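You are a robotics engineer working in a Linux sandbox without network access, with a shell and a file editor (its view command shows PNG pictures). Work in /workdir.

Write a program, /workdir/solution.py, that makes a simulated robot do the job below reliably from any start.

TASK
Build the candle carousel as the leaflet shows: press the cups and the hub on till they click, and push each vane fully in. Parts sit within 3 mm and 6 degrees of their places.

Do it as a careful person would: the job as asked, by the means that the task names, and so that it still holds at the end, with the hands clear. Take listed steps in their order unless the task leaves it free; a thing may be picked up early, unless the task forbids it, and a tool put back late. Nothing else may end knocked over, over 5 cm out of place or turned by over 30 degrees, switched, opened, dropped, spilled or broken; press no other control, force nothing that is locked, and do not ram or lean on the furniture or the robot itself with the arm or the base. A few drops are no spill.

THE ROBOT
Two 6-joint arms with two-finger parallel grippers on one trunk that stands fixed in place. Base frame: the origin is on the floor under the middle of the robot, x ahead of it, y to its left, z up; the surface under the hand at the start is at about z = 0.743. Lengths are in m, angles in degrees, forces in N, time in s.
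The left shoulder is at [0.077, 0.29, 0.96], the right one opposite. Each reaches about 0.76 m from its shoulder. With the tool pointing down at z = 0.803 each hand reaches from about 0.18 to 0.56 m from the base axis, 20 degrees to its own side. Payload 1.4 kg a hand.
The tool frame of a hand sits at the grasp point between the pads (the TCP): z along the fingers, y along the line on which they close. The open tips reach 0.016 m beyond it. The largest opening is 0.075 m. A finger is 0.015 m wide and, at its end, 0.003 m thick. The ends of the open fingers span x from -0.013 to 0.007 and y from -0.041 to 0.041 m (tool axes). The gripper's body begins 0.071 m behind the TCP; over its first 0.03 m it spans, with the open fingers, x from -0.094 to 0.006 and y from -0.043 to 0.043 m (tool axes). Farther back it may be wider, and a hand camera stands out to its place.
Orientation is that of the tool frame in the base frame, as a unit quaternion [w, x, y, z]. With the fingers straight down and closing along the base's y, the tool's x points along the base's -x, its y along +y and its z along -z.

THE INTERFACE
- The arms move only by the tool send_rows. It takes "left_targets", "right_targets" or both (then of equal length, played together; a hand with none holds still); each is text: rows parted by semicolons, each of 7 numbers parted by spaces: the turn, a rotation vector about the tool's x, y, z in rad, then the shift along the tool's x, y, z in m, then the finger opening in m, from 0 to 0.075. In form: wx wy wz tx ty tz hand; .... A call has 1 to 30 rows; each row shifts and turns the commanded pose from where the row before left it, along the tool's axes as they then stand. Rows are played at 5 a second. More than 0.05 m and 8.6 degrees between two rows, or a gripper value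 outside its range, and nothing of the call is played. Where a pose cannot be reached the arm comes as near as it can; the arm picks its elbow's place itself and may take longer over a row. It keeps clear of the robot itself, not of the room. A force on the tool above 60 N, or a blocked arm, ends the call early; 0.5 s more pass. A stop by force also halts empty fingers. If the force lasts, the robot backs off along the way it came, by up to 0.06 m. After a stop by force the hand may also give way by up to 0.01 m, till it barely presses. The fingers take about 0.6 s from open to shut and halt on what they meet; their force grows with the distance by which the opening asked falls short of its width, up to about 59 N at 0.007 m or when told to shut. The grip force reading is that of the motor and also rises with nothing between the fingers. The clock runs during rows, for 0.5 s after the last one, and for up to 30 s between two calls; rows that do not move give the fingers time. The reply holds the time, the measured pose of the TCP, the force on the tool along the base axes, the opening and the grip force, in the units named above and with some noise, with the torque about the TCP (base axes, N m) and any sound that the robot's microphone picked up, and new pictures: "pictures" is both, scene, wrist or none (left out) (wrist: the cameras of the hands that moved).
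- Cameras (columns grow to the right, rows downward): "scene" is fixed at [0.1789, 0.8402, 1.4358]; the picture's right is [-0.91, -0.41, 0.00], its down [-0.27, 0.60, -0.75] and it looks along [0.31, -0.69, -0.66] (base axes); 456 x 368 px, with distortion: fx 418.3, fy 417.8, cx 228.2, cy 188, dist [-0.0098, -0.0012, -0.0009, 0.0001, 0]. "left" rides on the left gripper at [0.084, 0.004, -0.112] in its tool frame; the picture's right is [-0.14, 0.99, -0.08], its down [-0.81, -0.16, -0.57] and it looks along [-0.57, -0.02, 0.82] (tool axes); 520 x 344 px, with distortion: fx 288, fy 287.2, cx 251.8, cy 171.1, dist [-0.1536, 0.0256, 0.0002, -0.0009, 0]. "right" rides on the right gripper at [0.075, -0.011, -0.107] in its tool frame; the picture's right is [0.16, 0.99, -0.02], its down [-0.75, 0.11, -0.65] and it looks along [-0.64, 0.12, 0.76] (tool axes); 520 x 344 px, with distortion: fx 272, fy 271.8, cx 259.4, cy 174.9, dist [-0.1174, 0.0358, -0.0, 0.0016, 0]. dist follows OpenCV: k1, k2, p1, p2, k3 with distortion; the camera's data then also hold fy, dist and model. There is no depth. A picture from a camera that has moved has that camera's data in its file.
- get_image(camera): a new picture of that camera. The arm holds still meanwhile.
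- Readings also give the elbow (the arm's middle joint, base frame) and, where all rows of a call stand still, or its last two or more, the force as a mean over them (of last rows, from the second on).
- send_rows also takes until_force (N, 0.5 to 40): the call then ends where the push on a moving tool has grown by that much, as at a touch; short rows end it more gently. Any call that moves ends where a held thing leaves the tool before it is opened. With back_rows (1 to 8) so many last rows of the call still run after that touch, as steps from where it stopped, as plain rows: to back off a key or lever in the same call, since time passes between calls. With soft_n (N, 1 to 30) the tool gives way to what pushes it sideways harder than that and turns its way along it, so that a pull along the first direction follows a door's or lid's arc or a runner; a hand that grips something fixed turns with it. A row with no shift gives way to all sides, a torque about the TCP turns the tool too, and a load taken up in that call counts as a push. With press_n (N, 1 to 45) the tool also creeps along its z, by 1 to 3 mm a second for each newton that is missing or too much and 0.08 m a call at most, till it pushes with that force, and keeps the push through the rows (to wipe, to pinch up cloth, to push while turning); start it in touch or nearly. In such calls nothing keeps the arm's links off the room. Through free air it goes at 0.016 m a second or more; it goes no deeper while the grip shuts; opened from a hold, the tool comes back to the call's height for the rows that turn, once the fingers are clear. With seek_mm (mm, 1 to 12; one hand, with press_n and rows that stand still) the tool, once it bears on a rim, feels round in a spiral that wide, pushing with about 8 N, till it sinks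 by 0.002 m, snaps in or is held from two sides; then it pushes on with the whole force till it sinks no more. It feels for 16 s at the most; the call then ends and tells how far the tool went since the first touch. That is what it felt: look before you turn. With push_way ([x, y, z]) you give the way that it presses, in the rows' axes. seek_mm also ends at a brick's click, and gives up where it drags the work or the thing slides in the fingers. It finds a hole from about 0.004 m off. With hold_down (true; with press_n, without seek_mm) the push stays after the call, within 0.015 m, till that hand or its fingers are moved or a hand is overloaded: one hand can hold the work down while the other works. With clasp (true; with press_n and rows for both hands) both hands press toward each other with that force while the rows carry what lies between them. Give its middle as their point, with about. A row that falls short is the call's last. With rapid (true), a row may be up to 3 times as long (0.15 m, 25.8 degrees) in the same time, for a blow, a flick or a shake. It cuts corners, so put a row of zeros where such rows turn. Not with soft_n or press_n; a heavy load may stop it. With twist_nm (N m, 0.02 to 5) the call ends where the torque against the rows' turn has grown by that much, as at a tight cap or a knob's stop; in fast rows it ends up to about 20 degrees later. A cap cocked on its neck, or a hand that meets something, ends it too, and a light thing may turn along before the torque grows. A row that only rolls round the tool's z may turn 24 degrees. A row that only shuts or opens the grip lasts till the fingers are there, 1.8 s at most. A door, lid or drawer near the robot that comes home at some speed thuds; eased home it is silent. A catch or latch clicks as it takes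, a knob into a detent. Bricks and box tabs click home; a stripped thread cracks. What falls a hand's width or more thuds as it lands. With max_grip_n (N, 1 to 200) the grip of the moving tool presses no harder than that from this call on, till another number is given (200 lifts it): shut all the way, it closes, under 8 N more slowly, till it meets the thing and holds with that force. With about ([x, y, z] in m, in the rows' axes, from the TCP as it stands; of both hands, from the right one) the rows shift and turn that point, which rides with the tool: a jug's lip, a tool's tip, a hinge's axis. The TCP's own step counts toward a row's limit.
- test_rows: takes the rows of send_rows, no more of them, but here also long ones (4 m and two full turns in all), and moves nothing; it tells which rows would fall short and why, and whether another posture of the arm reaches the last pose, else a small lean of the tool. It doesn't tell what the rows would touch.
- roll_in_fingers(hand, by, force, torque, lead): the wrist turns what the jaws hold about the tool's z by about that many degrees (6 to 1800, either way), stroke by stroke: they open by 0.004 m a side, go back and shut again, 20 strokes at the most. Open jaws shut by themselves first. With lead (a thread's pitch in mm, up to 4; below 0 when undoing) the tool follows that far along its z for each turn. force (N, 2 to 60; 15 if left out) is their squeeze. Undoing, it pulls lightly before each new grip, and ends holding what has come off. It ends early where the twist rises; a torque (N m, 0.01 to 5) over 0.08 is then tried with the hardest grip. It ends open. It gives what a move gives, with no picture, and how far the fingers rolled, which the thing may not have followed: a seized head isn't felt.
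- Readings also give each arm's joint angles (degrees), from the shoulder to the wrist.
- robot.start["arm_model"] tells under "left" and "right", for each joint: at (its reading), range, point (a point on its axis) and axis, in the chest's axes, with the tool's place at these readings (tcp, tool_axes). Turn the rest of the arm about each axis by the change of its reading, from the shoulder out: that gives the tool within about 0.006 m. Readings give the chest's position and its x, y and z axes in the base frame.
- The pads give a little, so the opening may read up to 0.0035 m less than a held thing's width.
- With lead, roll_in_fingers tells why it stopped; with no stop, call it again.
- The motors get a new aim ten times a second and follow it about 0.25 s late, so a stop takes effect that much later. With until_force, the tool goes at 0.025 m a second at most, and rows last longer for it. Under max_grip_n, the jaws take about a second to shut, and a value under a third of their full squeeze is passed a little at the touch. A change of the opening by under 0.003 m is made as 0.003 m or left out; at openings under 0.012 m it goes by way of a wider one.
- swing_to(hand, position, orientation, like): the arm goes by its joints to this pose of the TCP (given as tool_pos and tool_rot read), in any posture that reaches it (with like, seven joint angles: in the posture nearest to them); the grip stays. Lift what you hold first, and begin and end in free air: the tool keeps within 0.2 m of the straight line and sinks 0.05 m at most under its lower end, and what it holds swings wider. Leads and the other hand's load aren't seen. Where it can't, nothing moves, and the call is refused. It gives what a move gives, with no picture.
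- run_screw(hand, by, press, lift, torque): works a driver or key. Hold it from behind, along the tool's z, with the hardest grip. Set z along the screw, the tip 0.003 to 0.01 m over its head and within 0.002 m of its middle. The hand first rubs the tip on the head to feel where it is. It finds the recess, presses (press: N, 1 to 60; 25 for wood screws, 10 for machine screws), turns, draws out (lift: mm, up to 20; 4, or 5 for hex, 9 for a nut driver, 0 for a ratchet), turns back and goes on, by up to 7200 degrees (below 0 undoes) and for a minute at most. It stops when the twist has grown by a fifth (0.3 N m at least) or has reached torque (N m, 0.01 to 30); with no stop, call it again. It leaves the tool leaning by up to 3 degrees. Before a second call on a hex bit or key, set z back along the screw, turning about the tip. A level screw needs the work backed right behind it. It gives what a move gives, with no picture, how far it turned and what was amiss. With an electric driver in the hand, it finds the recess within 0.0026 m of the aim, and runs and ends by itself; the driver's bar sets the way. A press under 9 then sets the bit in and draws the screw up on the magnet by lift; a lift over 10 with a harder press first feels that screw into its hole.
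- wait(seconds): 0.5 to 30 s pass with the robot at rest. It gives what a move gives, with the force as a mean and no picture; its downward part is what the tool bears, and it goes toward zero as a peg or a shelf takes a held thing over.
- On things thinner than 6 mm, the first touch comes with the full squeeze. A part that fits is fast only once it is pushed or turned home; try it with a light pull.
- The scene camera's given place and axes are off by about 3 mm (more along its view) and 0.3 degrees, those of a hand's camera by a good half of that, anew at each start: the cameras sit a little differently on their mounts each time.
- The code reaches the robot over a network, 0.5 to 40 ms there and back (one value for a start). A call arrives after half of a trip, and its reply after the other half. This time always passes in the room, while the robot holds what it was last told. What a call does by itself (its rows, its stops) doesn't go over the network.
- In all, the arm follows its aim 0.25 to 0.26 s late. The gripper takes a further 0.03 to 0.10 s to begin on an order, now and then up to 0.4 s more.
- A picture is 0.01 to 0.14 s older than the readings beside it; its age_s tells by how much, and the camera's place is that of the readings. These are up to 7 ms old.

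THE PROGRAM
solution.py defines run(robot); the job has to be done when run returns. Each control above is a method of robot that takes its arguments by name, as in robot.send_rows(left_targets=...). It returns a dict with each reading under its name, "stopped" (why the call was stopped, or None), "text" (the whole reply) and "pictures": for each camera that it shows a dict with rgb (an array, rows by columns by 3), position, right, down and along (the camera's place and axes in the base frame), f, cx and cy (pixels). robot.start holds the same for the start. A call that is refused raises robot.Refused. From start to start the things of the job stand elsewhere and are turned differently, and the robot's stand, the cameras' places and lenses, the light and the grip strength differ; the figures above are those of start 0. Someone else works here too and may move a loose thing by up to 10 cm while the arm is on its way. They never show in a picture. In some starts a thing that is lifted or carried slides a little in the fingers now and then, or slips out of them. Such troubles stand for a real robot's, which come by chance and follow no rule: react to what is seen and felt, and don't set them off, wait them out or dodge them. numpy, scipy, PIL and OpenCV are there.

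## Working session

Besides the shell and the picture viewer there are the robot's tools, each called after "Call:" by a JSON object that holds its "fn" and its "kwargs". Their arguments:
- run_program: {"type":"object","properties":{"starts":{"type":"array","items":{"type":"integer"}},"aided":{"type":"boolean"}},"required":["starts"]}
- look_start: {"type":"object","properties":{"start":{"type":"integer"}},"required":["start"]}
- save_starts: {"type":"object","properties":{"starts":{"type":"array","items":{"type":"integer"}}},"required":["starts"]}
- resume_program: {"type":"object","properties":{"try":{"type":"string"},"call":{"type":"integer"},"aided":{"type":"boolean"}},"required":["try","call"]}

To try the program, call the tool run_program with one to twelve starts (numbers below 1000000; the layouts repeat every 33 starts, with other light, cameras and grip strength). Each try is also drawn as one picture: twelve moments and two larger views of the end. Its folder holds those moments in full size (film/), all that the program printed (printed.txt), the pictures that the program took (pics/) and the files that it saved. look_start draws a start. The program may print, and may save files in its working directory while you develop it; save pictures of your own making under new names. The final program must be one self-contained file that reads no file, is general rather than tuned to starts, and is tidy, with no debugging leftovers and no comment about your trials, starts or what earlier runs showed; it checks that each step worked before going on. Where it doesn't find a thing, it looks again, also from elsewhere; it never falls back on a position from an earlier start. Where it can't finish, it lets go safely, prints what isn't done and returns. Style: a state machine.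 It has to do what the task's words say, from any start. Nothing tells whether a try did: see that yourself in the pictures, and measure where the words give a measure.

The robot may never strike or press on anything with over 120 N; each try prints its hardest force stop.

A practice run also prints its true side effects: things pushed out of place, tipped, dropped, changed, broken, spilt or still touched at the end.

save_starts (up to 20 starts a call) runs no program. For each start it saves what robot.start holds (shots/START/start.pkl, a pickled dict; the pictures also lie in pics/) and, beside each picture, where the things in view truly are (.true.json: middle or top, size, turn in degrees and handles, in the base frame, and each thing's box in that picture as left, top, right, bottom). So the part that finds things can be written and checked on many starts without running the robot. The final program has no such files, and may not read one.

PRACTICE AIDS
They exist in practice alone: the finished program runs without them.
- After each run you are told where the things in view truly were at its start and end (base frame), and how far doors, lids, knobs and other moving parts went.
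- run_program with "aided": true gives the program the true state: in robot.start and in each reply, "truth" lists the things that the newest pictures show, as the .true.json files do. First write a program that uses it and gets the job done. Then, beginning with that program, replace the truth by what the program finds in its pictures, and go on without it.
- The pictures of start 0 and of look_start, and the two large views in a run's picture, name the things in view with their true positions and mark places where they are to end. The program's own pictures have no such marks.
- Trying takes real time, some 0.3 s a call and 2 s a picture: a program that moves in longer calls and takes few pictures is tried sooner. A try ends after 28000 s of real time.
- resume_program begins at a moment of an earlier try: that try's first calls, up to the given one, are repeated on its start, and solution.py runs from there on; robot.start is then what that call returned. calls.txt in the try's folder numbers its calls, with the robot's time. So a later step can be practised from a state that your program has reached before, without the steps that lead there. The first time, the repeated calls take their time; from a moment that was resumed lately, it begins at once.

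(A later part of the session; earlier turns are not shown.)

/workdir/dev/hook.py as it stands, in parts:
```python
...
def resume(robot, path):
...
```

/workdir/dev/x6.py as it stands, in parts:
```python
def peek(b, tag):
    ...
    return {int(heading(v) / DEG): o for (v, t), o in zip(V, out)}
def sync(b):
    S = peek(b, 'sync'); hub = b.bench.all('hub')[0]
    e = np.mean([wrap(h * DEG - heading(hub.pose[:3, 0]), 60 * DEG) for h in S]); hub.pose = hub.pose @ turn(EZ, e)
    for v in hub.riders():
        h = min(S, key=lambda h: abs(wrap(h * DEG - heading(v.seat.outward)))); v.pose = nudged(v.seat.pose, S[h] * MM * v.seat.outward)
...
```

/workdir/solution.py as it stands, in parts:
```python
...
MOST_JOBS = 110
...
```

```bash
cd /workdir/dev; cat pf.py; grep -h "## Setback" ../runs/05[34]_*/dev.txt ../runs/048_*/dev.txt | sed 's/[0-9]\+/N/g' | sort | uniq -c | sort -rn | head -30
```

```text
from pl import *
# planner on fallen parts: state = everything before the kind is fitted, one part of the kind lies somewhere
def built(s,kind):
    B=bench_of(s); P=Planner(B); P.site=P.choose_site(); B.foot.pose=pose([*P.site,B.table])
    for k in FITTINGS:
        if k==kind: break
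        for seat,p in zip(B.free_seats(k),B.loose(k)): p.pose=seat.pose; p.seat=seat; seat.part=p
    for seat,p in list(zip(B.free_seats(kind),B.loose(kind)))[1:]: p.pose=seat.pose; p.seat=seat; seat.part=p
    B.parts=[p for p in B.parts if p.seat or p.kind in(kind,'foot') or length((p.place-B.foot.place)[:2])>.14]
    return B,P
rnd=np.random.default_rng(int(sys.argv[1]))
for s in map(int,sys.argv[1:]):
  for kind,tilt in [('cup',0),('cup',60),('cup',112),('cup',180),('candle',90),('fir',105),('hub',0),('hub',90),('vane',0)]:
    for where in ('table','foot'):
        B,P=built(s,kind); p=B.loose(kind)[0]; pts=cKDTree(B.points([p]+([B.foot] if where=='foot' else [])))
        for _ in range(300):
            at=B.foot.place+ring(rnd.uniform(0,7),rnd.uniform(.15,.25)) if where=='table' else B.foot.place+ring(rnd.uniform(0,7),rnd.uniform(.03,.1),18*MM*B.scale)
            p.pose=pose(at,EZ*rnd.uniform(0,7))@resting_pose(kind,tilt*DEG,B.scale)
            if pts.query(p.skin()[::3])[0].min()>3*MM and B.inside(at)>0: break
        else: continue
        out=[]; t=time.time()
        for n in range(8):
            j=P.next_job(kind)
            if not j: out.append('STUCK'); break
            tag=j.arm.side[0].upper()+j.part.kind[:3]+'%d'%round(pitch(j.part.pose@j.grip.tool))
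            if j.manner=='carry':
                c,_,sp=seating(B.space(j.arm,[j.part],True),j.goal,[j.grip]); j.part.pose=j.goal.pose@sp; j.part.shifts+=1
                out.append(tag+('>%d(%d)'%(round(tilt_of(j.part.pose)/DEG),pitch(j.part.pose@j.grip.tool)) if not j.goal.base else ':%.1f'%c))
                if j.goal.base: break
            else:
                if j.manner=='rake': j=j._replace(goal=j.goal[1])
                out.append('[%s %s]'%(tag,j.manner)); j.part.pose=j.goal
        print(s,kind,tilt,where,at[:2],*out,'%ds'%(time.time()-t),flush=True)
     16 ## Setback in 'choose': no way to fit a vane
     16 ## Setback in 'carry': no place for the fir
      9 ## Setback in 'audit': a candle is not where it was
      8 ## Setback in 'choose': no way to fit a fir
      7 ## Setback in 'audit': a vane is not where it was
      6 ## Setback in 'review': a vane is not where it was
      6 ## Setback in 'carry': no place for the cup
      5 ## Setback in 'grasp': the fingers did not close on the cup as they should
      4 ## Setback in 'sight': a fir is not where it was
      4 ## Setback in 'review': a cup is not where it was
      4 ## Setback in 'lift': stopped in row N (left hand): the held thing left the tool; the commanded pose is now the measured one
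      3 ## Setback in 'sight': a foot is not where it was
      3 ## Setback in 'choose': no way to fit a hub
      3 ## Setback in 'approach': a vane is not where it was
      2 ## Setback in 'press': stopped in row N (right hand): the arm was blocked; the commanded pose is now the measured one
      2 ## Setback in 'inspect': the hub did not stay in its place
      2 ## Setback in 'grasp': the fingers closed to N mm, which does not suit the vane
      2 ## Setback in 'approach': a fir is not where it was
      1 ## Setback in 'sign_off': a fir is not where it was
      1 ## Setback in 'sight': a spindle is not where it was
      1 ## Setback in 'sight': a candle is not where it was
      1 ## Setback in 'review': a foot is not where it was
      1 ## Setback in 'press': stopped in row N (right hand): the force on the tool passed its limit at N N (the readings are from after the stop); the commanded pose is now the measured one
      1 ## Setback in 'press': stopped in row N (left hand): the arm was blocked; the commanded pose is now the measured one
      1 ## Setback in 'grasp': the fingers did not close on the vane as they should
      1 ## Setback in 'carry': stopped in row N (right hand): the held thing left the tool; the commanded pose is now the measured one
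      1 ## Setback in 'carry': a foot is not where it was
      1 ## Setback in 'back_out': right hand out of reach, approached as far as the arm can
      1 ## Setback in 'audit': a fir is not where it was
      1 ## Setback in 'approach': a hub is not where it was
```

```bash
cd /workdir; python - <<'E'
s=open('dev/x6.py').read()
s=s[:s.index('def sync')]+'''
for name in ('twirl', 'release', 'review', 'approach'):
    def make(f):
        def g(self):
            n = f(self)
            if self.job.manner == 'twirl': peek(self, f.__name__)
            return n
        g.__name__ = f.__name__; return g
    setattr(Builder, name, make(getattr(Builder, name)))
def run(robot):
    b = resume(robot, '054_start114/state_1340.pkl'); b.jobs = MOST_JOBS - 16; b.run()
'''
open('dev/x7.py','w').write(s)
E
cat src/*.py dev/hook.py dev/x7.py > solution.py; cd dev; (OMP_NUM_THREADS=1 nohup python pf.py 52 48 45 41 > ../tmp/pf.txt 2>&1 &)
```

```text
(no output)
```

Call:
{"fn": "resume_program", "kwargs": {"try": "054_start114", "call": 1340, "aided": true}}

```text
start 114: the program ran to its end; ended at 2518 s after 459 calls; force stops 0; side effects: fan vane on the floor; picture: runs/057_start114/film.png
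truly, at the start (base frame, m): carousel foot middle [0.496, -0.032, 0.784], turned -96.0 degrees; carousel spindle middle [0.662, -0.305, 0.852], turned -133.0 degrees; little fir middle [0.515, -0.246, 0.777], turned 162.0 degrees; little fir middle [0.39, 0.227, 0.777], turned -177.0 degrees; little fir middle [0.734, 0.314, 0.777], turned 92.0 degrees; red candle middle [0.672, -0.022, 0.781], turned 115.0 degrees; red candle middle [0.308, 0.289, 0.781], turned -119.0 degrees; red candle middle [0.317, -0.271, 0.781], turned 62.0 degrees; red candle middle [0.372, -0.462, 0.781], turned 26.0 degrees; fan vane middle [0.464, 0.307, 0.761], turned -88.0 degrees; fan vane middle [0.527, 0.309, 0.761], turned -88.0 degrees; fan vane middle [0.59, 0.311, 0.761], turned -88.0 degrees; fan vane middle [0.467, 0.171, 0.761], turned -88.0 degrees; fan vane middle [0.531, 0.173, 0.761], turned -88.0 degrees; fan vane middle [0.594, 0.174, 0.761], turned -88.0 degrees; candle cup middle [0.318, -0.003, 0.76], turned 19.0 degrees
truly, at the end (base frame, m): carousel foot middle [0.402, -0.119, 0.784], turned -62.0 degrees; carousel spindle middle [0.403, -0.119, 0.878], turned 18.0 degrees; little fir middle [0.433, -0.086, 0.812], turned -122.0 degrees; little fir middle [0.416, -0.162, 0.812], turned -96.0 degrees; little fir middle [0.358, -0.11, 0.812], turned 138.0 degrees; red candle middle [0.43, -0.028, 0.814], turned 112.0 degrees; red candle middle [0.312, -0.091, 0.814], turned -147.0 degrees; red candle middle [0.493, -0.147, 0.814], turned 44.0 degrees; red candle middle [0.375, -0.209, 0.814], turned 66.0 degrees; fan vane middle [0.393, -0.035, 0.973], turned 93.0 degrees; fan vane middle [0.335, -0.093, 0.982], turned 159.0 degrees; fan vane middle [0.59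, 0.311, 0.761], turned -88.0 degrees; fan vane middle [0.453, -0.57, 0.747], turned -174.0 degrees; fan vane middle [0.473, -0.146, 0.982], turned -21.0 degrees; candle cup middle [0.312, -0.091, 0.779], turned -1.0 degrees; candle cup middle [0.43, -0.028, 0.778], turned -64.0 degrees
A vane is fitted.
A vane is fitted.
Setback in 'prod': right hand out of reach, approached as far as the arm can
Setback in 'prod': right hand out of reach, approached as far as the arm can
Setback in 'prod': right hand out of reach, approached as far as the arm can
Setback in 'prod': right hand out of reach, approached as far as the arm can
Setback in 'prod': right hand out of reach, approached as far as the arm can
Setback in 'audit': a vane is not where it was
Setback in 'audit': a vane is not where it was
Not done: 2 x vane not fitted, a vane is not fully home.
```

```bash
cd /workdir; grep "PEEK\|^choose\|!!\|true vanes\|##\|turn hub" runs/057_start114/dev.txt | cut -c1-200; cat tmp/pf.txt
```

```text
choose t0 c0 JOB twirl right hub [ 401.8 -118.6  968.9] -> [ 401.8 -118.6  968.9] turn 60 pitch 29 cost 0.0
PEEK approach   t1807.2 [0. 0.] z878 y-66 | -165: 3.9 z982 t145 y-165, -105: 5.8 z982 t35 y-105, 136: 7.0 z982 t35 y135,
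PEEK twirl      t1812.0 [-1.  0.] z878 y-6 | -165: 12.1 z979 t35 y-166, -104: 9.7 z981 t145 y-105, -44: 7.7 z982 t35 y-45,
PEEK release    t1815.6 [0. 0.] z878 y-6 | -165: 14.0 z978 t36 y-166, -105: 10.9 z980 t145 y-105, -44: 7.0 z982 t35 y-45,
      turn hub 0.1
PEEK review     t1820.2 [0. 0.] z878 y-6 | -165: 14.0 z978 t36 y-166, -105: 10.9 z980 t145 y-105, -44: 7.0 z982 t35 y-45,
choose t1820 c18 JOB carry left vane [526.3 361.7 759.9] -> [ 389.1 -107.   985.7] pitch 24 cost 0.6
      turn hub 0.1
## A vane is fitted.
      true vanes t1885  -169:13.8 -109:11.8 -49:9.4 131:0.0
      turn hub 0.2
choose t1908 c93 PRODS l-169+r-49 r-109
      true vanes t1948  -169:8.2 -109:4.3 -49:3.4 131:3.1
      turn hub 0.0
choose t1977 c122 PRODS r-168
      true vanes t1990  -170:4.3 -109:9.0 -49:4.1 131:4.7
      turn hub -0.7
choose t2019 c141 PRODS r-109
      true vanes t2030  -170:6.8 -110:3.9 -50:5.2 130:4.4
      turn hub -0.7
choose t2056 c160 JOB twirl right hub [ 401.9 -119.2  969.5] -> [ 401.9 -119.2  969.5] turn 60 pitch 29 cost 0.0
PEEK approach   t2065.4 [0. 0.] z878 y-11 | -170: 7.5 z982 t35 y-170, -110: 3.8 z982 t145 y-110, -50: 4.4 z982 t35 y-50, 131: 5.1 z982 t35 y130,
PEEK twirl      t2070.2 [0. 0.] z878 y49 | -170: 6.5 z982 t35 y-170, -111: 14.9 z978 t35 y-112, -51: 11.6 z980 t145 y-51, 10: 5.5 z982 t35 y10,
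PEEK release    t2074.0 [0. 0.] z878 y49 | -170: 6.5 z982 t35 y-170, -110: 14.6 z978 t35 y-112, -50: 13.0 z980 t145 y-51, 10: 6.5 z982 t35 y10,
      turn hub 0.0
PEEK review     t2078.4 [0. 0.] z878 y49 | -170: 6.5 z982 t35 y-170, -110: 14.6 z978 t35 y-112, -50: 13.0 z980 t145 y-51, 10: 6.5 z982 t35 y10,
choose t2078 c176 JOB carry left vane [463.4 360.  759.1] -> [ 390.2 -106.2  985.7] pitch 24 cost 0.8
      turn hub 0.4
## A vane is fitted.
      true vanes t2141  -171:6.3 -112:14.9 -52:13.6 9:7.1 128:2.9
      turn hub -0.1
choose t2164 c253 PRODS l-111+r-51
   !! 2186.1 {'right hand out of reach, approached as far as the arm can': 'row 17 (row 17: the arm would meet the other arm; short by 0.01 m and 2.0 degrees)'}
## Setback in 'prod': right hand out of reach, approached as far as the arm can
choose t2187 c259 PRODS l-111+r-51
   !! 2200.0 {'right hand out of reach, approached as far as the arm can': 'row 26 (row 26: the arm would meet the other arm; short by 0.017 m and 2.0 degrees)'}
## Setback in 'prod': right hand out of reach, approached as far as the arm can
choose t2201 c265 PRODS l-111+r-51
   !! 2212.2 {'right hand out of reach, approached as far as the arm can': 'row 13 (row 13: the arm would meet the other arm; short by 0.007 m and 2.0 degrees)'}
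## Setback in 'prod': right hand out of reach, approached as far as the arm can
choose t2213 c271 PRODS l-111+r-51
   !! 2224.7 {'right hand out of reach, approached as far as the arm can': 'row 19 (row 19: the arm would meet the other arm; short by 0.018 m and 2.0 degrees)'}
## Setback in 'prod': right hand out of reach, approached as far as the arm can
choose t2226 c278 PRODS l-111+r-51
   !! 2236.2 {'right hand out of reach, approached as far as the arm can': 'row 13 (row 13: the arm would meet the other arm; short by 0.006 m and 2.0 degrees)'}
## Setback in 'prod': right hand out of reach, approached as far as the arm can
choose t2237 c284 PRODS l-111+r-51
      true vanes t2254  -175:7.5 -114:8.3 -54:5.2 5:6.8 126:6.5
      turn hub -3.2
choose t2282 c309 JOB twirl right hub [ 402.4 -118.9  969.3] -> [ 402.4 -118.9  969.3] turn -90 pitch 37 cost 0.4
PEEK approach   t2293.7 [0. 0.] z878 y44 | -175: 7.7 z982 t35 y-175, -115: 8.3 z981 t35 y-115, -54: 5.2 z982 t145 y-55, 5: 6.7 z982 t35 y5, 126: 6.5 z982 t35 y125,
PEEK twirl      t2299.3 [0. 0.] z878 y-45 | -144: 13.8 z978 t145 y-145, -83: 7.9 z982 t35 y-84, 35: 16.0 z976 t36 y34, 96: 7.8 z982 t35 y96, 154: 15.9 z972 t36 y152,
   !! 2300.8 {'heard': 'thud, thud, thud, thud'}
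PEEK release    t2302.9 [0. 0.] z878 y-45 | -145: 14.6 z977 t145 y-145, -83: 7.9 z982 t35 y-84, 35: 16.0 z975 t36 y33, 96: 8.8 z982 t35 y96,
      turn hub 0.1
PEEK review     t2308.5 [0. 0.] z878 y-45 | -145: 14.6 z977 t145 y-145, -83: 7.9 z982 t35 y-84, 35: 16.0 z975 t36 y33, 96: 8.8 z982 t35 y96,
choose t2308 c325 PRODS l97+r-83 l157
      true vanes t2341  -138:14.7 -77:0.8 42:15.8 103:1.6
      turn hub 6.8
## Setback in 'audit': a vane is not where it was
choose t2416 c383 PRODS l44+r-136
      true vanes t2449  -135:16.7 -71:6.2 44:14.3 109:-1.9
      turn hub 5.5
## Setback in 'audit': a vane is not where it was
choose t2509 c435 
## Not done: 2 x vane not fitted, a vane is not fully home.
52 cup 0 table [ 0.33 -0.3 ] Rcup13:0.2 0s
52 cup 0 foot [ 0.48 -0.11] [Rfoo29 slide] Rcup13:0.2 2s
52 cup 60 table [ 0.27 -0.06] Rcup15:0.8 0s
52 cup 60 foot [ 0.5  -0.08] Rcup35:0.9 0s
52 cup 112 table [0.52 0.01] Lcup15>60(50) Rcup15:1.0 2s
52 cup 112 foot [ 0.47 -0.08] Rcup12>60(39) Rcup23:0.7 6s
52 cup 180 table [ 0.5  -0.24] Rcup40>112(27) Rcup44>60(28) Rcup39:0.5 6s
52 cup 180 foot [ 0.47 -0.12] Rcup40>112(27) Rcup44>60(28) Rcup39:0.5 8s
52 candle 90 table [ 0.28 -0.21] Rcan22:2.0 0s
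52 candle 90 foot [ 0.45 -0.08] Rcan2>90(1) Rcan22:2.2 11s
52 fir 105 table [ 0.29 -0.26] Rfir5>105(5) [Lspi29 twirl] [Lspi29 twirl] Rfir42:1.5 32s
52 fir 105 foot [ 0.47 -0.18] Rfir52>0(54) [Lspi29 twirl] [Lspi29 twirl] Rfir45:0.6 37s
52 hub 0 table [ 0.6  -0.03] Rhub37:0.4 0s
52 hub 0 foot [ 0.48 -0.18] Rhub21:0.1 0s
52 hub 90 table [ 0.36 -0.32] Rhub22:2.3 0s
52 hub 90 foot [ 0.33 -0.17] Lhub69>0(24) Rhub21:0.1 1s
52 vane 0 table [0.55 0.04] Lvan16>0(15) [Rhub29 twirl] Rvan0:0.1 4s
52 vane 0 foot [ 0.37 -0.2 ] STUCK 1s
48 cup 0 table [ 0.44 -0.32] Rcup21:0.2 0s
48 cup 0 foot [ 0.43 -0.11] Rcup21:0.2 0s
48 cup 60 table [ 0.59 -0.18] Rcup26:2.7 0s
48 cup 60 foot [ 0.43 -0.1 ] Rcup19:1.3 0s
48 cup 112 table [ 0.56 -0.15] Rcup36>60(15) Rcup39:0.6 2s
48 cup 112 foot [ 0.4  -0.08] STUCK 2s
48 cup 180 table [ 0.6  -0.04] Rcup40>112(27) Rcup44>60(40) Rcup39:0.6 7s
48 cup 180 foot [ 0.49 -0.09] Rcup48>112(19) Rcup44>60(40) Rcup39:0.6 8s
48 candle 90 table [ 0.55 -0.31] Rcan22:2.6 0s
48 candle 90 foot [ 0.44 -0.11] Rcan18>90(17) Rcan22:1.9 11s
48 fir 105 table [ 0.31 -0.33] Rfir3>105(14) [Rspi29 twirl] [Rspi29 twirl] Rfir42:1.4 26s
48 fir 105 foot [ 0.45 -0.21] Rfir5>105(15) [Rspi29 twirl] [Rspi29 twirl] Rfir42:1.4 25s
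48 hub 0 table [ 0.56 -0.24] Rhub29:0.1 0s
48 hub 90 table [0.37 0.04] Lhub27>0(63) Rhub29:0.1 0s
48 hub 90 foot [ 0.46 -0.2 ] Rhub47:1.7 0s
48 vane 0 table [ 0.59 -0.19] [Rhub29 twirl] Rvan16:-0.2 0s
48 vane 0 foot [ 0.33 -0.2 ] STUCK 1s
45 cup 0 table [0.53 0.08] Rcup29:1.1 0s
45 cup 0 foot [ 0.43 -0.04] Rcup21:0.7 0s
45 cup 60 table [0.5  0.09] Lcup13>0(58) Rcup21:0.7 2s
45 cup 60 foot [ 0.45 -0.11] Rcup2:2.6 0s
45 cup 112 table [0.59 0.12] Lcup54>60(0) Rcup2:2.7 2s
45 cup 112 foot [ 0.44 -0.16] Rcup57>60(13) Rcup23:1.6 5s
45 cup 180 table [ 0.71 -0.11] Rcup48>112(23) Rcup44>60(28) Rcup23:1.6 6s
45 cup 180 foot [ 0.57 -0.08] Rcup48>112(23) Rcup44>60(28) Rcup23:1.6 10s
45 candle 90 table [0.39 0.09] Rcan2>90(1) Rcan22:2.1 7s
45 candle 90 foot [ 0.44 -0.16] Rcan50>0(39) Rcan29:0.0 1s
45 fir 105 table [ 0.62 -0.28] Rfir19>105(18) [Rspi29 twirl] [Rspi29 twirl] Rfir42:1.2 28s
45 fir 105 foot [ 0.42 -0.06] Lfir52>105(50) [Rspi29 twirl] [Rspi29 twirl] Rfir42:1.2 27s
45 hub 0 table [ 0.62 -0.3 ] Rhub29:0.4 0s
45 hub 90 table [ 0.42 -0.25] Rhub10>90(10) Rhub45:1.5 3s
45 hub 90 foot [ 0.42 -0.17] Rhub30>90(26) Rhub45:1.5 4s
45 vane 0 table [0.62 0.09] STUCK 5s
45 vane 0 foot [ 0.43 -0.17] STUCK 1s
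Traceback (most recent call last):
  File "/workdir/dev/pf.py", line 15, in <module>
    B,P=built(s,kind); p=B.loose(kind)[0]; pts=cKDTree(B.points([p]+([B.foot] if where=='foot' else [])))
        ~~~~~^^^^^^^^
  File "/workdir/dev/pf.py", line 4, in built
    B=bench_of(s); P=Planner(B); P.site=P.choose_site(); B.foot.pose=pose([*P.site,B.table])
  File "/workdir/dev/pl.py", line 3, in bench_of
    S = pickle.load(open(f'/workdir/tmp/scene{s}.pkl', 'rb')); B = Bench(FakeRobot(s%33))
                    ~~~~^^^^^^^^^^^^^^^^^^^^^^^^^^^^^^^^^^^^
FileNotFoundError: [Errno 2] No such file or directory: '/workdir/tmp/scene41.pkl'
```

```bash
cd /workdir; for r in 048_start99 048_start100 048_start102 048_start106 053_start107 053_start108 054_start11{1,2,3,4,5,6,7,8}; do echo == $r; awk '/JOB carry [a-z]* hub/{p=1} p&&/push|snap|press|seen/{a[n++]=$0} p&&/A hub is fitted/{for(i=n-6;i<n;i++)print a[i]; exit}' runs/$r/dev.txt | cut -c1-90 | tr -s ' ' | tr '\n' '|'; echo; done
```

```text
== 048_start99
 push 5 0.1 left -1.2 [-0.8 1.1 4.5]| push 5 0.0 left -0.9 [-6.5 4.5 1.6]| !! 1075.1 {'heard': 'snap'}| push 12 0.0 left -3.1 [-2.5 1.7 7.6]| press t1077 c880 rel [ 1.3 0. -1.1] [0.4 0.3 0. ]| seen rel [-0.2 -0. -0.6] [-0.2 0. -0.7]|
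== 048_start100
 seen rel [-0.1 1.5 22.3] [0.2 0.2 0.1]| seen rel [ 0.3 0.5 17.7] [-0. 0.1 0.1]| !! 1034.6 {'heard': 'snap'}| push 5 0.0 left -1.4 [-3.1 3.1 0.5]| press t1036 c883 rel [ 0.1 -0.5 -0.6] [0.6 0.8 0.2]| seen rel [ 1.1 -0.1 1. ] [0.1 0.8 0.1]|
== 048_start102
 push 5 0.0 left -0.0 [-1.1 -0.7 3.6]| !! 1225.2 {'heard': 'snap'}| push 5 0.1 left -0.9 [-0.6 -0.4 4.3]| push 5 0.0 left -1.0 [-1.8 -1. 2.5]| press t1228 c971 rel [ 1.1 0.1 -0.1] [-0.3 0.1 -0. ]| seen rel [4. 4.8 0.7] [ 0.2 -0.8 -0.4]|
== 048_start106
 push 5 0.1 left -0.8 [-3. -1.3 1.4]| push 5 0.0 left -0.6 [-0.6 -0.3 5.2]| !! 1313.1 {'heard': 'snap'}| push 12 0.0 left -2.6 [0. 1.2 8.7]| press t1315 c1024 rel [ 0.5 -0.1 -1. ] [-0.2 -0.1 0.3]| seen rel [-0.3 -0.3 0.4] [-0. 0. 0.3]|
== 053_start107
 push 12 0.3 left -1.1 [ 2. -0.9 12.3]| push 12 0.0 left -1.1 [-1.1 0.8 10.6]| !! 1143.6 {'heard': 'snap'}| push 20 0.0 left -3.1 [-0.7 0.4 16.4]| press t1146 c910 rel [-0.8 -1.6 -0.5] [ 0. 0.5 -0.3]| seen rel [ 0.4 0.3 -0. ] [-0.4 1. -0.3]|
== 053_start108
 push 5 0.0 left 1.1 [-0.4 0.1 3. ]| !! 1176.1 {'heard': 'snap'}| push 5 0.1 left 0.4 [1.7 0.5 5.9]| push 5 0.0 left 0.3 [0.7 1.1 4.3]| press t1179 c939 rel [ 1. -0.7 0.9] [-0.5 0.4 0.1]| seen rel [-0.7 1. 0.7] [-0.6 -0.8 0.4]|
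== 054_start111
 push 5 0.0 left 2.0 [-3. -2.2 2.2]| !! 1289.6 {'heard': 'snap'}| push 5 0.1 left 1.6 [4.6 3.5 7.3]| push 5 0.0 left 1.2 [0.1 1.6 5.7]| press t1292 c1007 rel [ 0.2 -1. 1.1] [-0.3 0.2 0.2]| seen rel [0.4 0.6 1.8] [-0.5 0.5 0.4]|
== 054_start112
 push 12 0.3 left -0.1 [ 1.6 -1.1 11.8]| push 12 0.0 left 0.0 [ 2.1 -1. 12.2]| !! 1111.7 {'heard': 'snap'}| push 20 0.0 left -1.4 [-2.8 2. 15.6]| press t1114 c873 rel [ 0. 0.3 -1. ] [0.1 0.4 0. ]| seen rel [ 0.4 -0.5 -0. ] [0. 0.1 0.1]|
== 054_start113
 push 12 0.3 left 3.8 [ 2.5 1. 12.5]| push 12 0.0 left 4.0 [ 1.2 -0.4 12. ]| !! 1336.2 {'heard': 'snap'}| push 20 0.0 left 2.8 [ 0.5 1.5 19.2]| press t1338 c1015 rel [-2.5 -1.3 2.9] [ 0.3 -0. 0.3]| seen rel [0.7 0.8 3.2] [-0.4 0.8 -0.1]|
== 054_start114
 push 28 0.3 left -1.5 [ 0.4 0.3 25.2]| push 28 0.0 left -1.4 [-0.4 -0.6 25.6]| !! 1149.5 {'heard': 'snap'}| push 35 0.0 left -0.9 [-0.5 -0.9 30.8]| press t1152 c903 rel [ 0.5 -0.9 -0.1] [-0.1 0.2 0. ]| seen rel [0.7 0.6 2. ] [-0.2 0.5 0.6]|
== 054_start115
 push 12 0.3 left 3.3 [-1.8 -2.4 9.9]| push 12 0.0 left 3.4 [-1.9 -0.3 11.3]| !! 1273.7 {'heard': 'snap'}| push 20 0.0 left 2.4 [ 0.6 0.7 18.9]| press t1276 c1005 rel [-1.8 0.8 2.1] [-0.1 0.3 -0.2]| seen rel [1.8 0.2 3. ] [0. 0.6 0.3]|
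== 054_start116
 push 12 0.3 left 1.6 [ 1.7 2. 13. ]| push 12 0.0 left 1.7 [-2. -0.4 9. ]| !! 1163.8 {'heard': 'snap'}| push 20 0.0 left 0.9 [-0.9 -0.6 16.6]| press t1166 c870 rel [2.9 0.8 0.2] [-0.7 1.7 -0.1]| seen rel [-0.9 -0.4 0.8] [-0.6 0.4 -0.1]|
== 054_start117
 push 28 0.3 left -9.2 [-3.5 -2. 20.9]| push 28 0.0 left -9.0 [-1.1 -0.6 22.5]| !! 1226.1 {'heard': 'snap'}| push 35 0.0 left -10.2 [-0.7 1.1 29.1]| press t1229 c954 rel [-0.3 0.3 -3.5] [-0.5 -0.1 0. ]| seen rel [-1.3 0.6 0.8] [ 0. -0.4 -2.8]|
== 054_start118
 push 28 0.3 left -1.9 [ 1.6 -0.5 26.4]| push 28 0.0 left -1.8 [-1.8 -1.8 24.3]| !! 1088.2 {'heard': 'snap'}| push 35 0.0 left -1.8 [ 0.1 0. 30.2]| press t1090 c850 rel [ 0.2 0.7 -0.1] [-0. 0. 0.2]| seen rel [1. 1. 1.4] [-0.1 0.4 0.9]|
```

```bash
cd /workdir && for r in 054_start11{1,2,3,5,6} 053_start107 053_start108; do echo == $r; awk '/^choose/{n=0} {a[n++]=$0} /## Setback/{for(i=0;i<n;i++) if(a[i]!~/check_hold/) print a[i]; print ""}' runs/$r/dev.txt | grep -A14 "JOB.*vane" | cut -c1-140; done
```

```text
== 054_start111
choose t1569 c1209 JOB rake left vane [673.2 247.6 754.5] -> [553.9 248.3 754.5] pitch 45 cost 0.8
      fit confirm [269] vane 0.90 [ 1.5  1.3 -0.7] [0.  0.  0.4]
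      fit confirm [269, 270] vane 0.89 [-0.4 -0.2 -0.3] [0. 0. 0.]
      fit confirm [269, 270, 271] vane 0.89 [-0.3  0.1 -0.2] [0.  0.  0.1]
  approach t1591 c1222 miss [-0.3 -0.1  0.6]
  rake t1598 c1223 
  release t1600 c1224 
      fit likeness [273] vane 0.04 [0.4 0.6 0.1] [ 1.2  0.2 -0.3]
      fit confirm [272, 273] vane 0.08 [12.5 -2.6  3. ] [ 0.  0. -6.]
      fit likeness [273] vane 0.04 [-0.2 -0.2  1.4] [ 1.8 -0.8 -0.2]
## Setback in 'review': a vane is not where it was

choose t2001 c1488 JOB rake left vane [671.5 377.6 754.6] -> [562.2 378.5 754.6] pitch 45 cost 0.8
      fit confirm [343] vane 0.90 [ 0.7  1.1 -0.8] [0.  0.  0.3]
      fit confirm [343, 344] vane 0.92 [-0.3  0.4 -0.3] [0.  0.  0.1]
      fit confirm [343, 344, 345] vane 0.90 [-0.2  0.2 -0.1] [0. 0. 0.]
  approach t2034 c1500 miss [-0.6 -0.5 -0.5]
  rake t2040 c1501 
  release t2042 c1502 
      fit likeness [347] vane 0.16 [-1.5 -0.1 -0.5] [-0.1 -2.   1.2]
      fit confirm [346, 347] vane 0.20 [16.  -6.7  3.9] [ 0.   0.  -6.2]
      fit likeness [347] vane 0.14 [-0.4 -0.2  0.1] [ 0.4 -0.5 -0.8]
## Setback in 'review': a vane is not where it was

choose t2291 c1619 JOB carry left vane [426.2 103.8 739.8] -> [477.3 -79.6 966.4] pitch 32 cost 0.9
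      fit confirm [375] vane 0.91 [-0.4  1.   0.1] [0. 0. 0.]
      fit confirm [375, 376] vane 0.90 [ 0.4 -0.2  0.2] [ 0.   0.  -0.1]
      fit confirm [375, 376, 377] vane 0.90 [0.1 0.1 0.1] [0.  0.  0.1]
  approach t2305 c1630 miss [ 0.6 -0.  -1. ]
  grasp t2309 c1632 width 41.9 of 42.5
  lift t2312 c1634 
  carry t2317 c1637 hold [-3.3  0.4 -4.6] [ 0.1  0.2 -0.5]
      turn hub 0.1
      fit sight [379, 380] hub 0.81 [-0.4  0.8  0. ] [ 0. -0.  0.]
  sight t2322 c1642 rel [55.  -0.9  2.1] [-0.3 -0.5  0.1]
      fit measure [381, 382] hub 0.79 [ 0.3  0.1 -0.2] [ 0.  -0.  -0.2] vane 0.88 [-0.8 -1.6  0.9] [-0.2 -0.1 -0.6]
    seen rel [31.5  2.9 -1. ] [ 0.2 -0.2 -0.4]
      fit measure [383, 384] hub 0.78 [-0.1 -0.3 -0. ] [ 0.  -0.   0.4] vane 0.90 [ 0.8 -1.  -0.2] [0.2 0.1 0.6]
    seen rel [24.  -0.6  0.8] [-0.1 -0.   0.4]
== 054_start112
choose t1359 c1079 JOB rake left vane [693.4 308.7 767.8] -> [575.5 292.4 767.8] pitch 50 cost 0.9
      fit confirm [262] vane 0.90 [ 0.4 -1.  -0.1] [ 0.   0.  -0.4]
      fit confirm [262, 263] vane 0.93 [-0.7 -0.1 -0.1] [0.  0.  0.1]
      fit confirm [262, 263, 264] vane 0.93 [-0.2 -0.  -0.1] [0.  0.  0.1]
  approach t1381 c1090 miss [-0.8  0.1  0.2]
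  rake t1388 c1091 
  release t1390 c1092 
      fit likeness [266] vane 0.20 [2.6 0.2 1.4] [ 2.6  0.8 -2.9]
      fit confirm [265, 266] vane 0.59 [ 2.1 -4.6  2.5] [ 0.   0.  14.6]
      fit likeness [266] vane 0.25 [-2.  -0.9  1.7] [ 1.7 -1.   1.4]
## Setback in 'review': a vane is not where it was

choose t1785 c1374 JOB carry left vane [553.2 417.8 766.5] -> [414.4  18.2 974.8] pitch 24 cost 1.1
      fit confirm [339] vane 0.80 [ 0.2  1.6 -0.1] [0.  0.  0.2]
      fit confirm [339, 340] vane 0.85 [-0.4  0.2 -0.6] [ 0.   0.  -0.2]
      fit confirm [339, 340, 341] vane 0.86 [-0.1 -0.1 -0.1] [ 0.   0.  -0.1]
  approach t1799 c1384 miss [-0.4 -0.3 -0.2]
## Setback in 'grasp': the fingers closed to 0 mm, which does not suit the vane

choose t2048 c1542 JOB carry left vane [558.7 416.8 767.2] -> [411.7  15.1 974.8] pitch 16 cost 0.6
      fit confirm [383] vane 0.79 [ 1.   1.8 -0.8] [0.  0.  0.4]
      fit confirm [383, 384] vane 0.83 [-0.6  1.4 -0.8] [ 0.   0.  -0.1]
      fit confirm [383, 384, 385] vane 0.85 [-0.1 -0.4 -0.2] [ 0.   0.  -0.1]
  approach t2063 c1555 miss [ 0.4 -0.2 -0.8]
  grasp t2067 c1557 width 41.4 of 42.4
   !! 2070.3 {'stopped in row 6 (left hand)': 'the held thing left the tool; the commanded pose is now the measured one'}
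## Setback in 'lift': stopped in row 6 (left hand): the held thing left the tool; the commanded pose is now the measured one

== 054_start113
choose t1572 c1198 JOB rake left vane [653.4 263.9 766.3] -> [524.8 258.6 766.3] pitch 40 cost 0.7
      fit confirm [274] vane 0.89 [-2.2  0.4  1.7] [ 0.   0.  -0.1]
      fit confirm [274, 275] vane 0.91 [-0.3 -0.3  0.6] [0. 0. 0.]
      fit confirm [274, 275, 276] vane 0.90 [-0.2  0.   0. ] [0. 0. 0.]
  approach t1595 c1210 miss [ 0.6 -0.7 -0.5]
  rake t1603 c1212 
  release t1605 c1213 
      fit likeness [278] vane 0.08 [-0.4  0.2  0.3] [ 1.1  1.  -0.4]
      fit confirm [277, 278] vane 0.11 [-3.2 -5.3 -0.9] [0.  0.  0.8]
      fit likeness [278] vane 0.08 [-0.  -0.4  1.3] [ 1.6 -0.4 -0.5]
## Setback in 'review': a vane is not where it was

== 054_start115
choose t1280 c1009 JOB carry left vane [511.8 355.8 759.3] -> [416.5 -42.1 981.4] pitch 8 cost 0.4
      fit confirm [221] vane 0.76 [-1.2  1.1 -0.1] [0. 0. 0.]
      fit confirm [221, 222] vane 0.76 [-0.  -0.6 -0.6] [ 0.   0.  -0.1]
      fit confirm [221, 222, 223] vane 0.78 [-0.2 -0.2 -0.2] [0. 0. 0.]
  approach t1302 c1023 miss [0.7 0.5 0.6]
  grasp t1306 c1025 width 44.7 of 45.6
   !! 1308.2 {'stopped in row 4 (left hand)': 'the held thing left the tool; the commanded pose is now the measured one'}
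## Setback in 'lift': stopped in row 4 (left hand): the held thing left the tool; the commanded pose is now the measured one

== 054_start116
choose t1322 c981 JOB carry right vane [358.3 217.  746.1] -> [408.8 -62.1 963.9] pitch 16 cost 0.1
      fit confirm [215] vane 0.87 [-0.7 -0.4 -0.7] [ 0.  0. -0.]
      fit confirm [215, 216] vane 0.88 [ 0.4  0.  -0.2] [ 0.  0. -0.]
      fit confirm [215, 216, 217] vane 0.58 [ 0.3  0.1 -0. ] [ 0.  0. -0.]
      fit likeness [217] vane 0.05 [-0.7  0.4  0.4] [-0.2  0.1 -1. ]
## Setback in 'approach': a vane is not where it was

choose t1976 c1431 JOB carry left vane [542.5 376.6 760.9] -> [404.1 -36.7 963.6] pitch 16 cost 0.8
      fit confirm [340] vane 0.79 [ 0.4  0.6 -0.2] [0.  0.  0.2]
      fit confirm [340, 341] vane 0.83 [ 0.3 -0.2 -0.6] [ 0.   0.  -0.1]
      fit confirm [340, 341, 342] vane 0.85 [-0.3 -0.2  0.1] [0. 0. 0.]
  approach t1993 c1443 miss [0.2 0.5 0.9]
  grasp t1996 c1445 width 40.6 of 41.4
   !! 1998.1 {'stopped in row 4 (left hand)': 'the held thing left the tool; the commanded pose is now the measured one'}
## Setback in 'lift': stopped in row 4 (left hand): the held thing left the tool; the commanded pose is now the measured one

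== 053_start107
== 053_start108
```

```bash
cd /workdir && wc -l src/*.py && ls runs | tail -15
```

```text
   240 src/a_kin.py
   167 src/b_view.py
   314 src/c_parts.py
   216 src/d_arm.py
   126 src/e_plan.py
   194 src/f_find.py
   230 src/g_bench.py
   386 src/h_jobs.py
   493 src/i_task.py
  2366 total
053_start107
053_start108
053_start109
053_start110
054_start111
054_start112
054_start113
054_start114
054_start115
054_start116
054_start117
054_start118
055_start114
056_start114
057_start114
```

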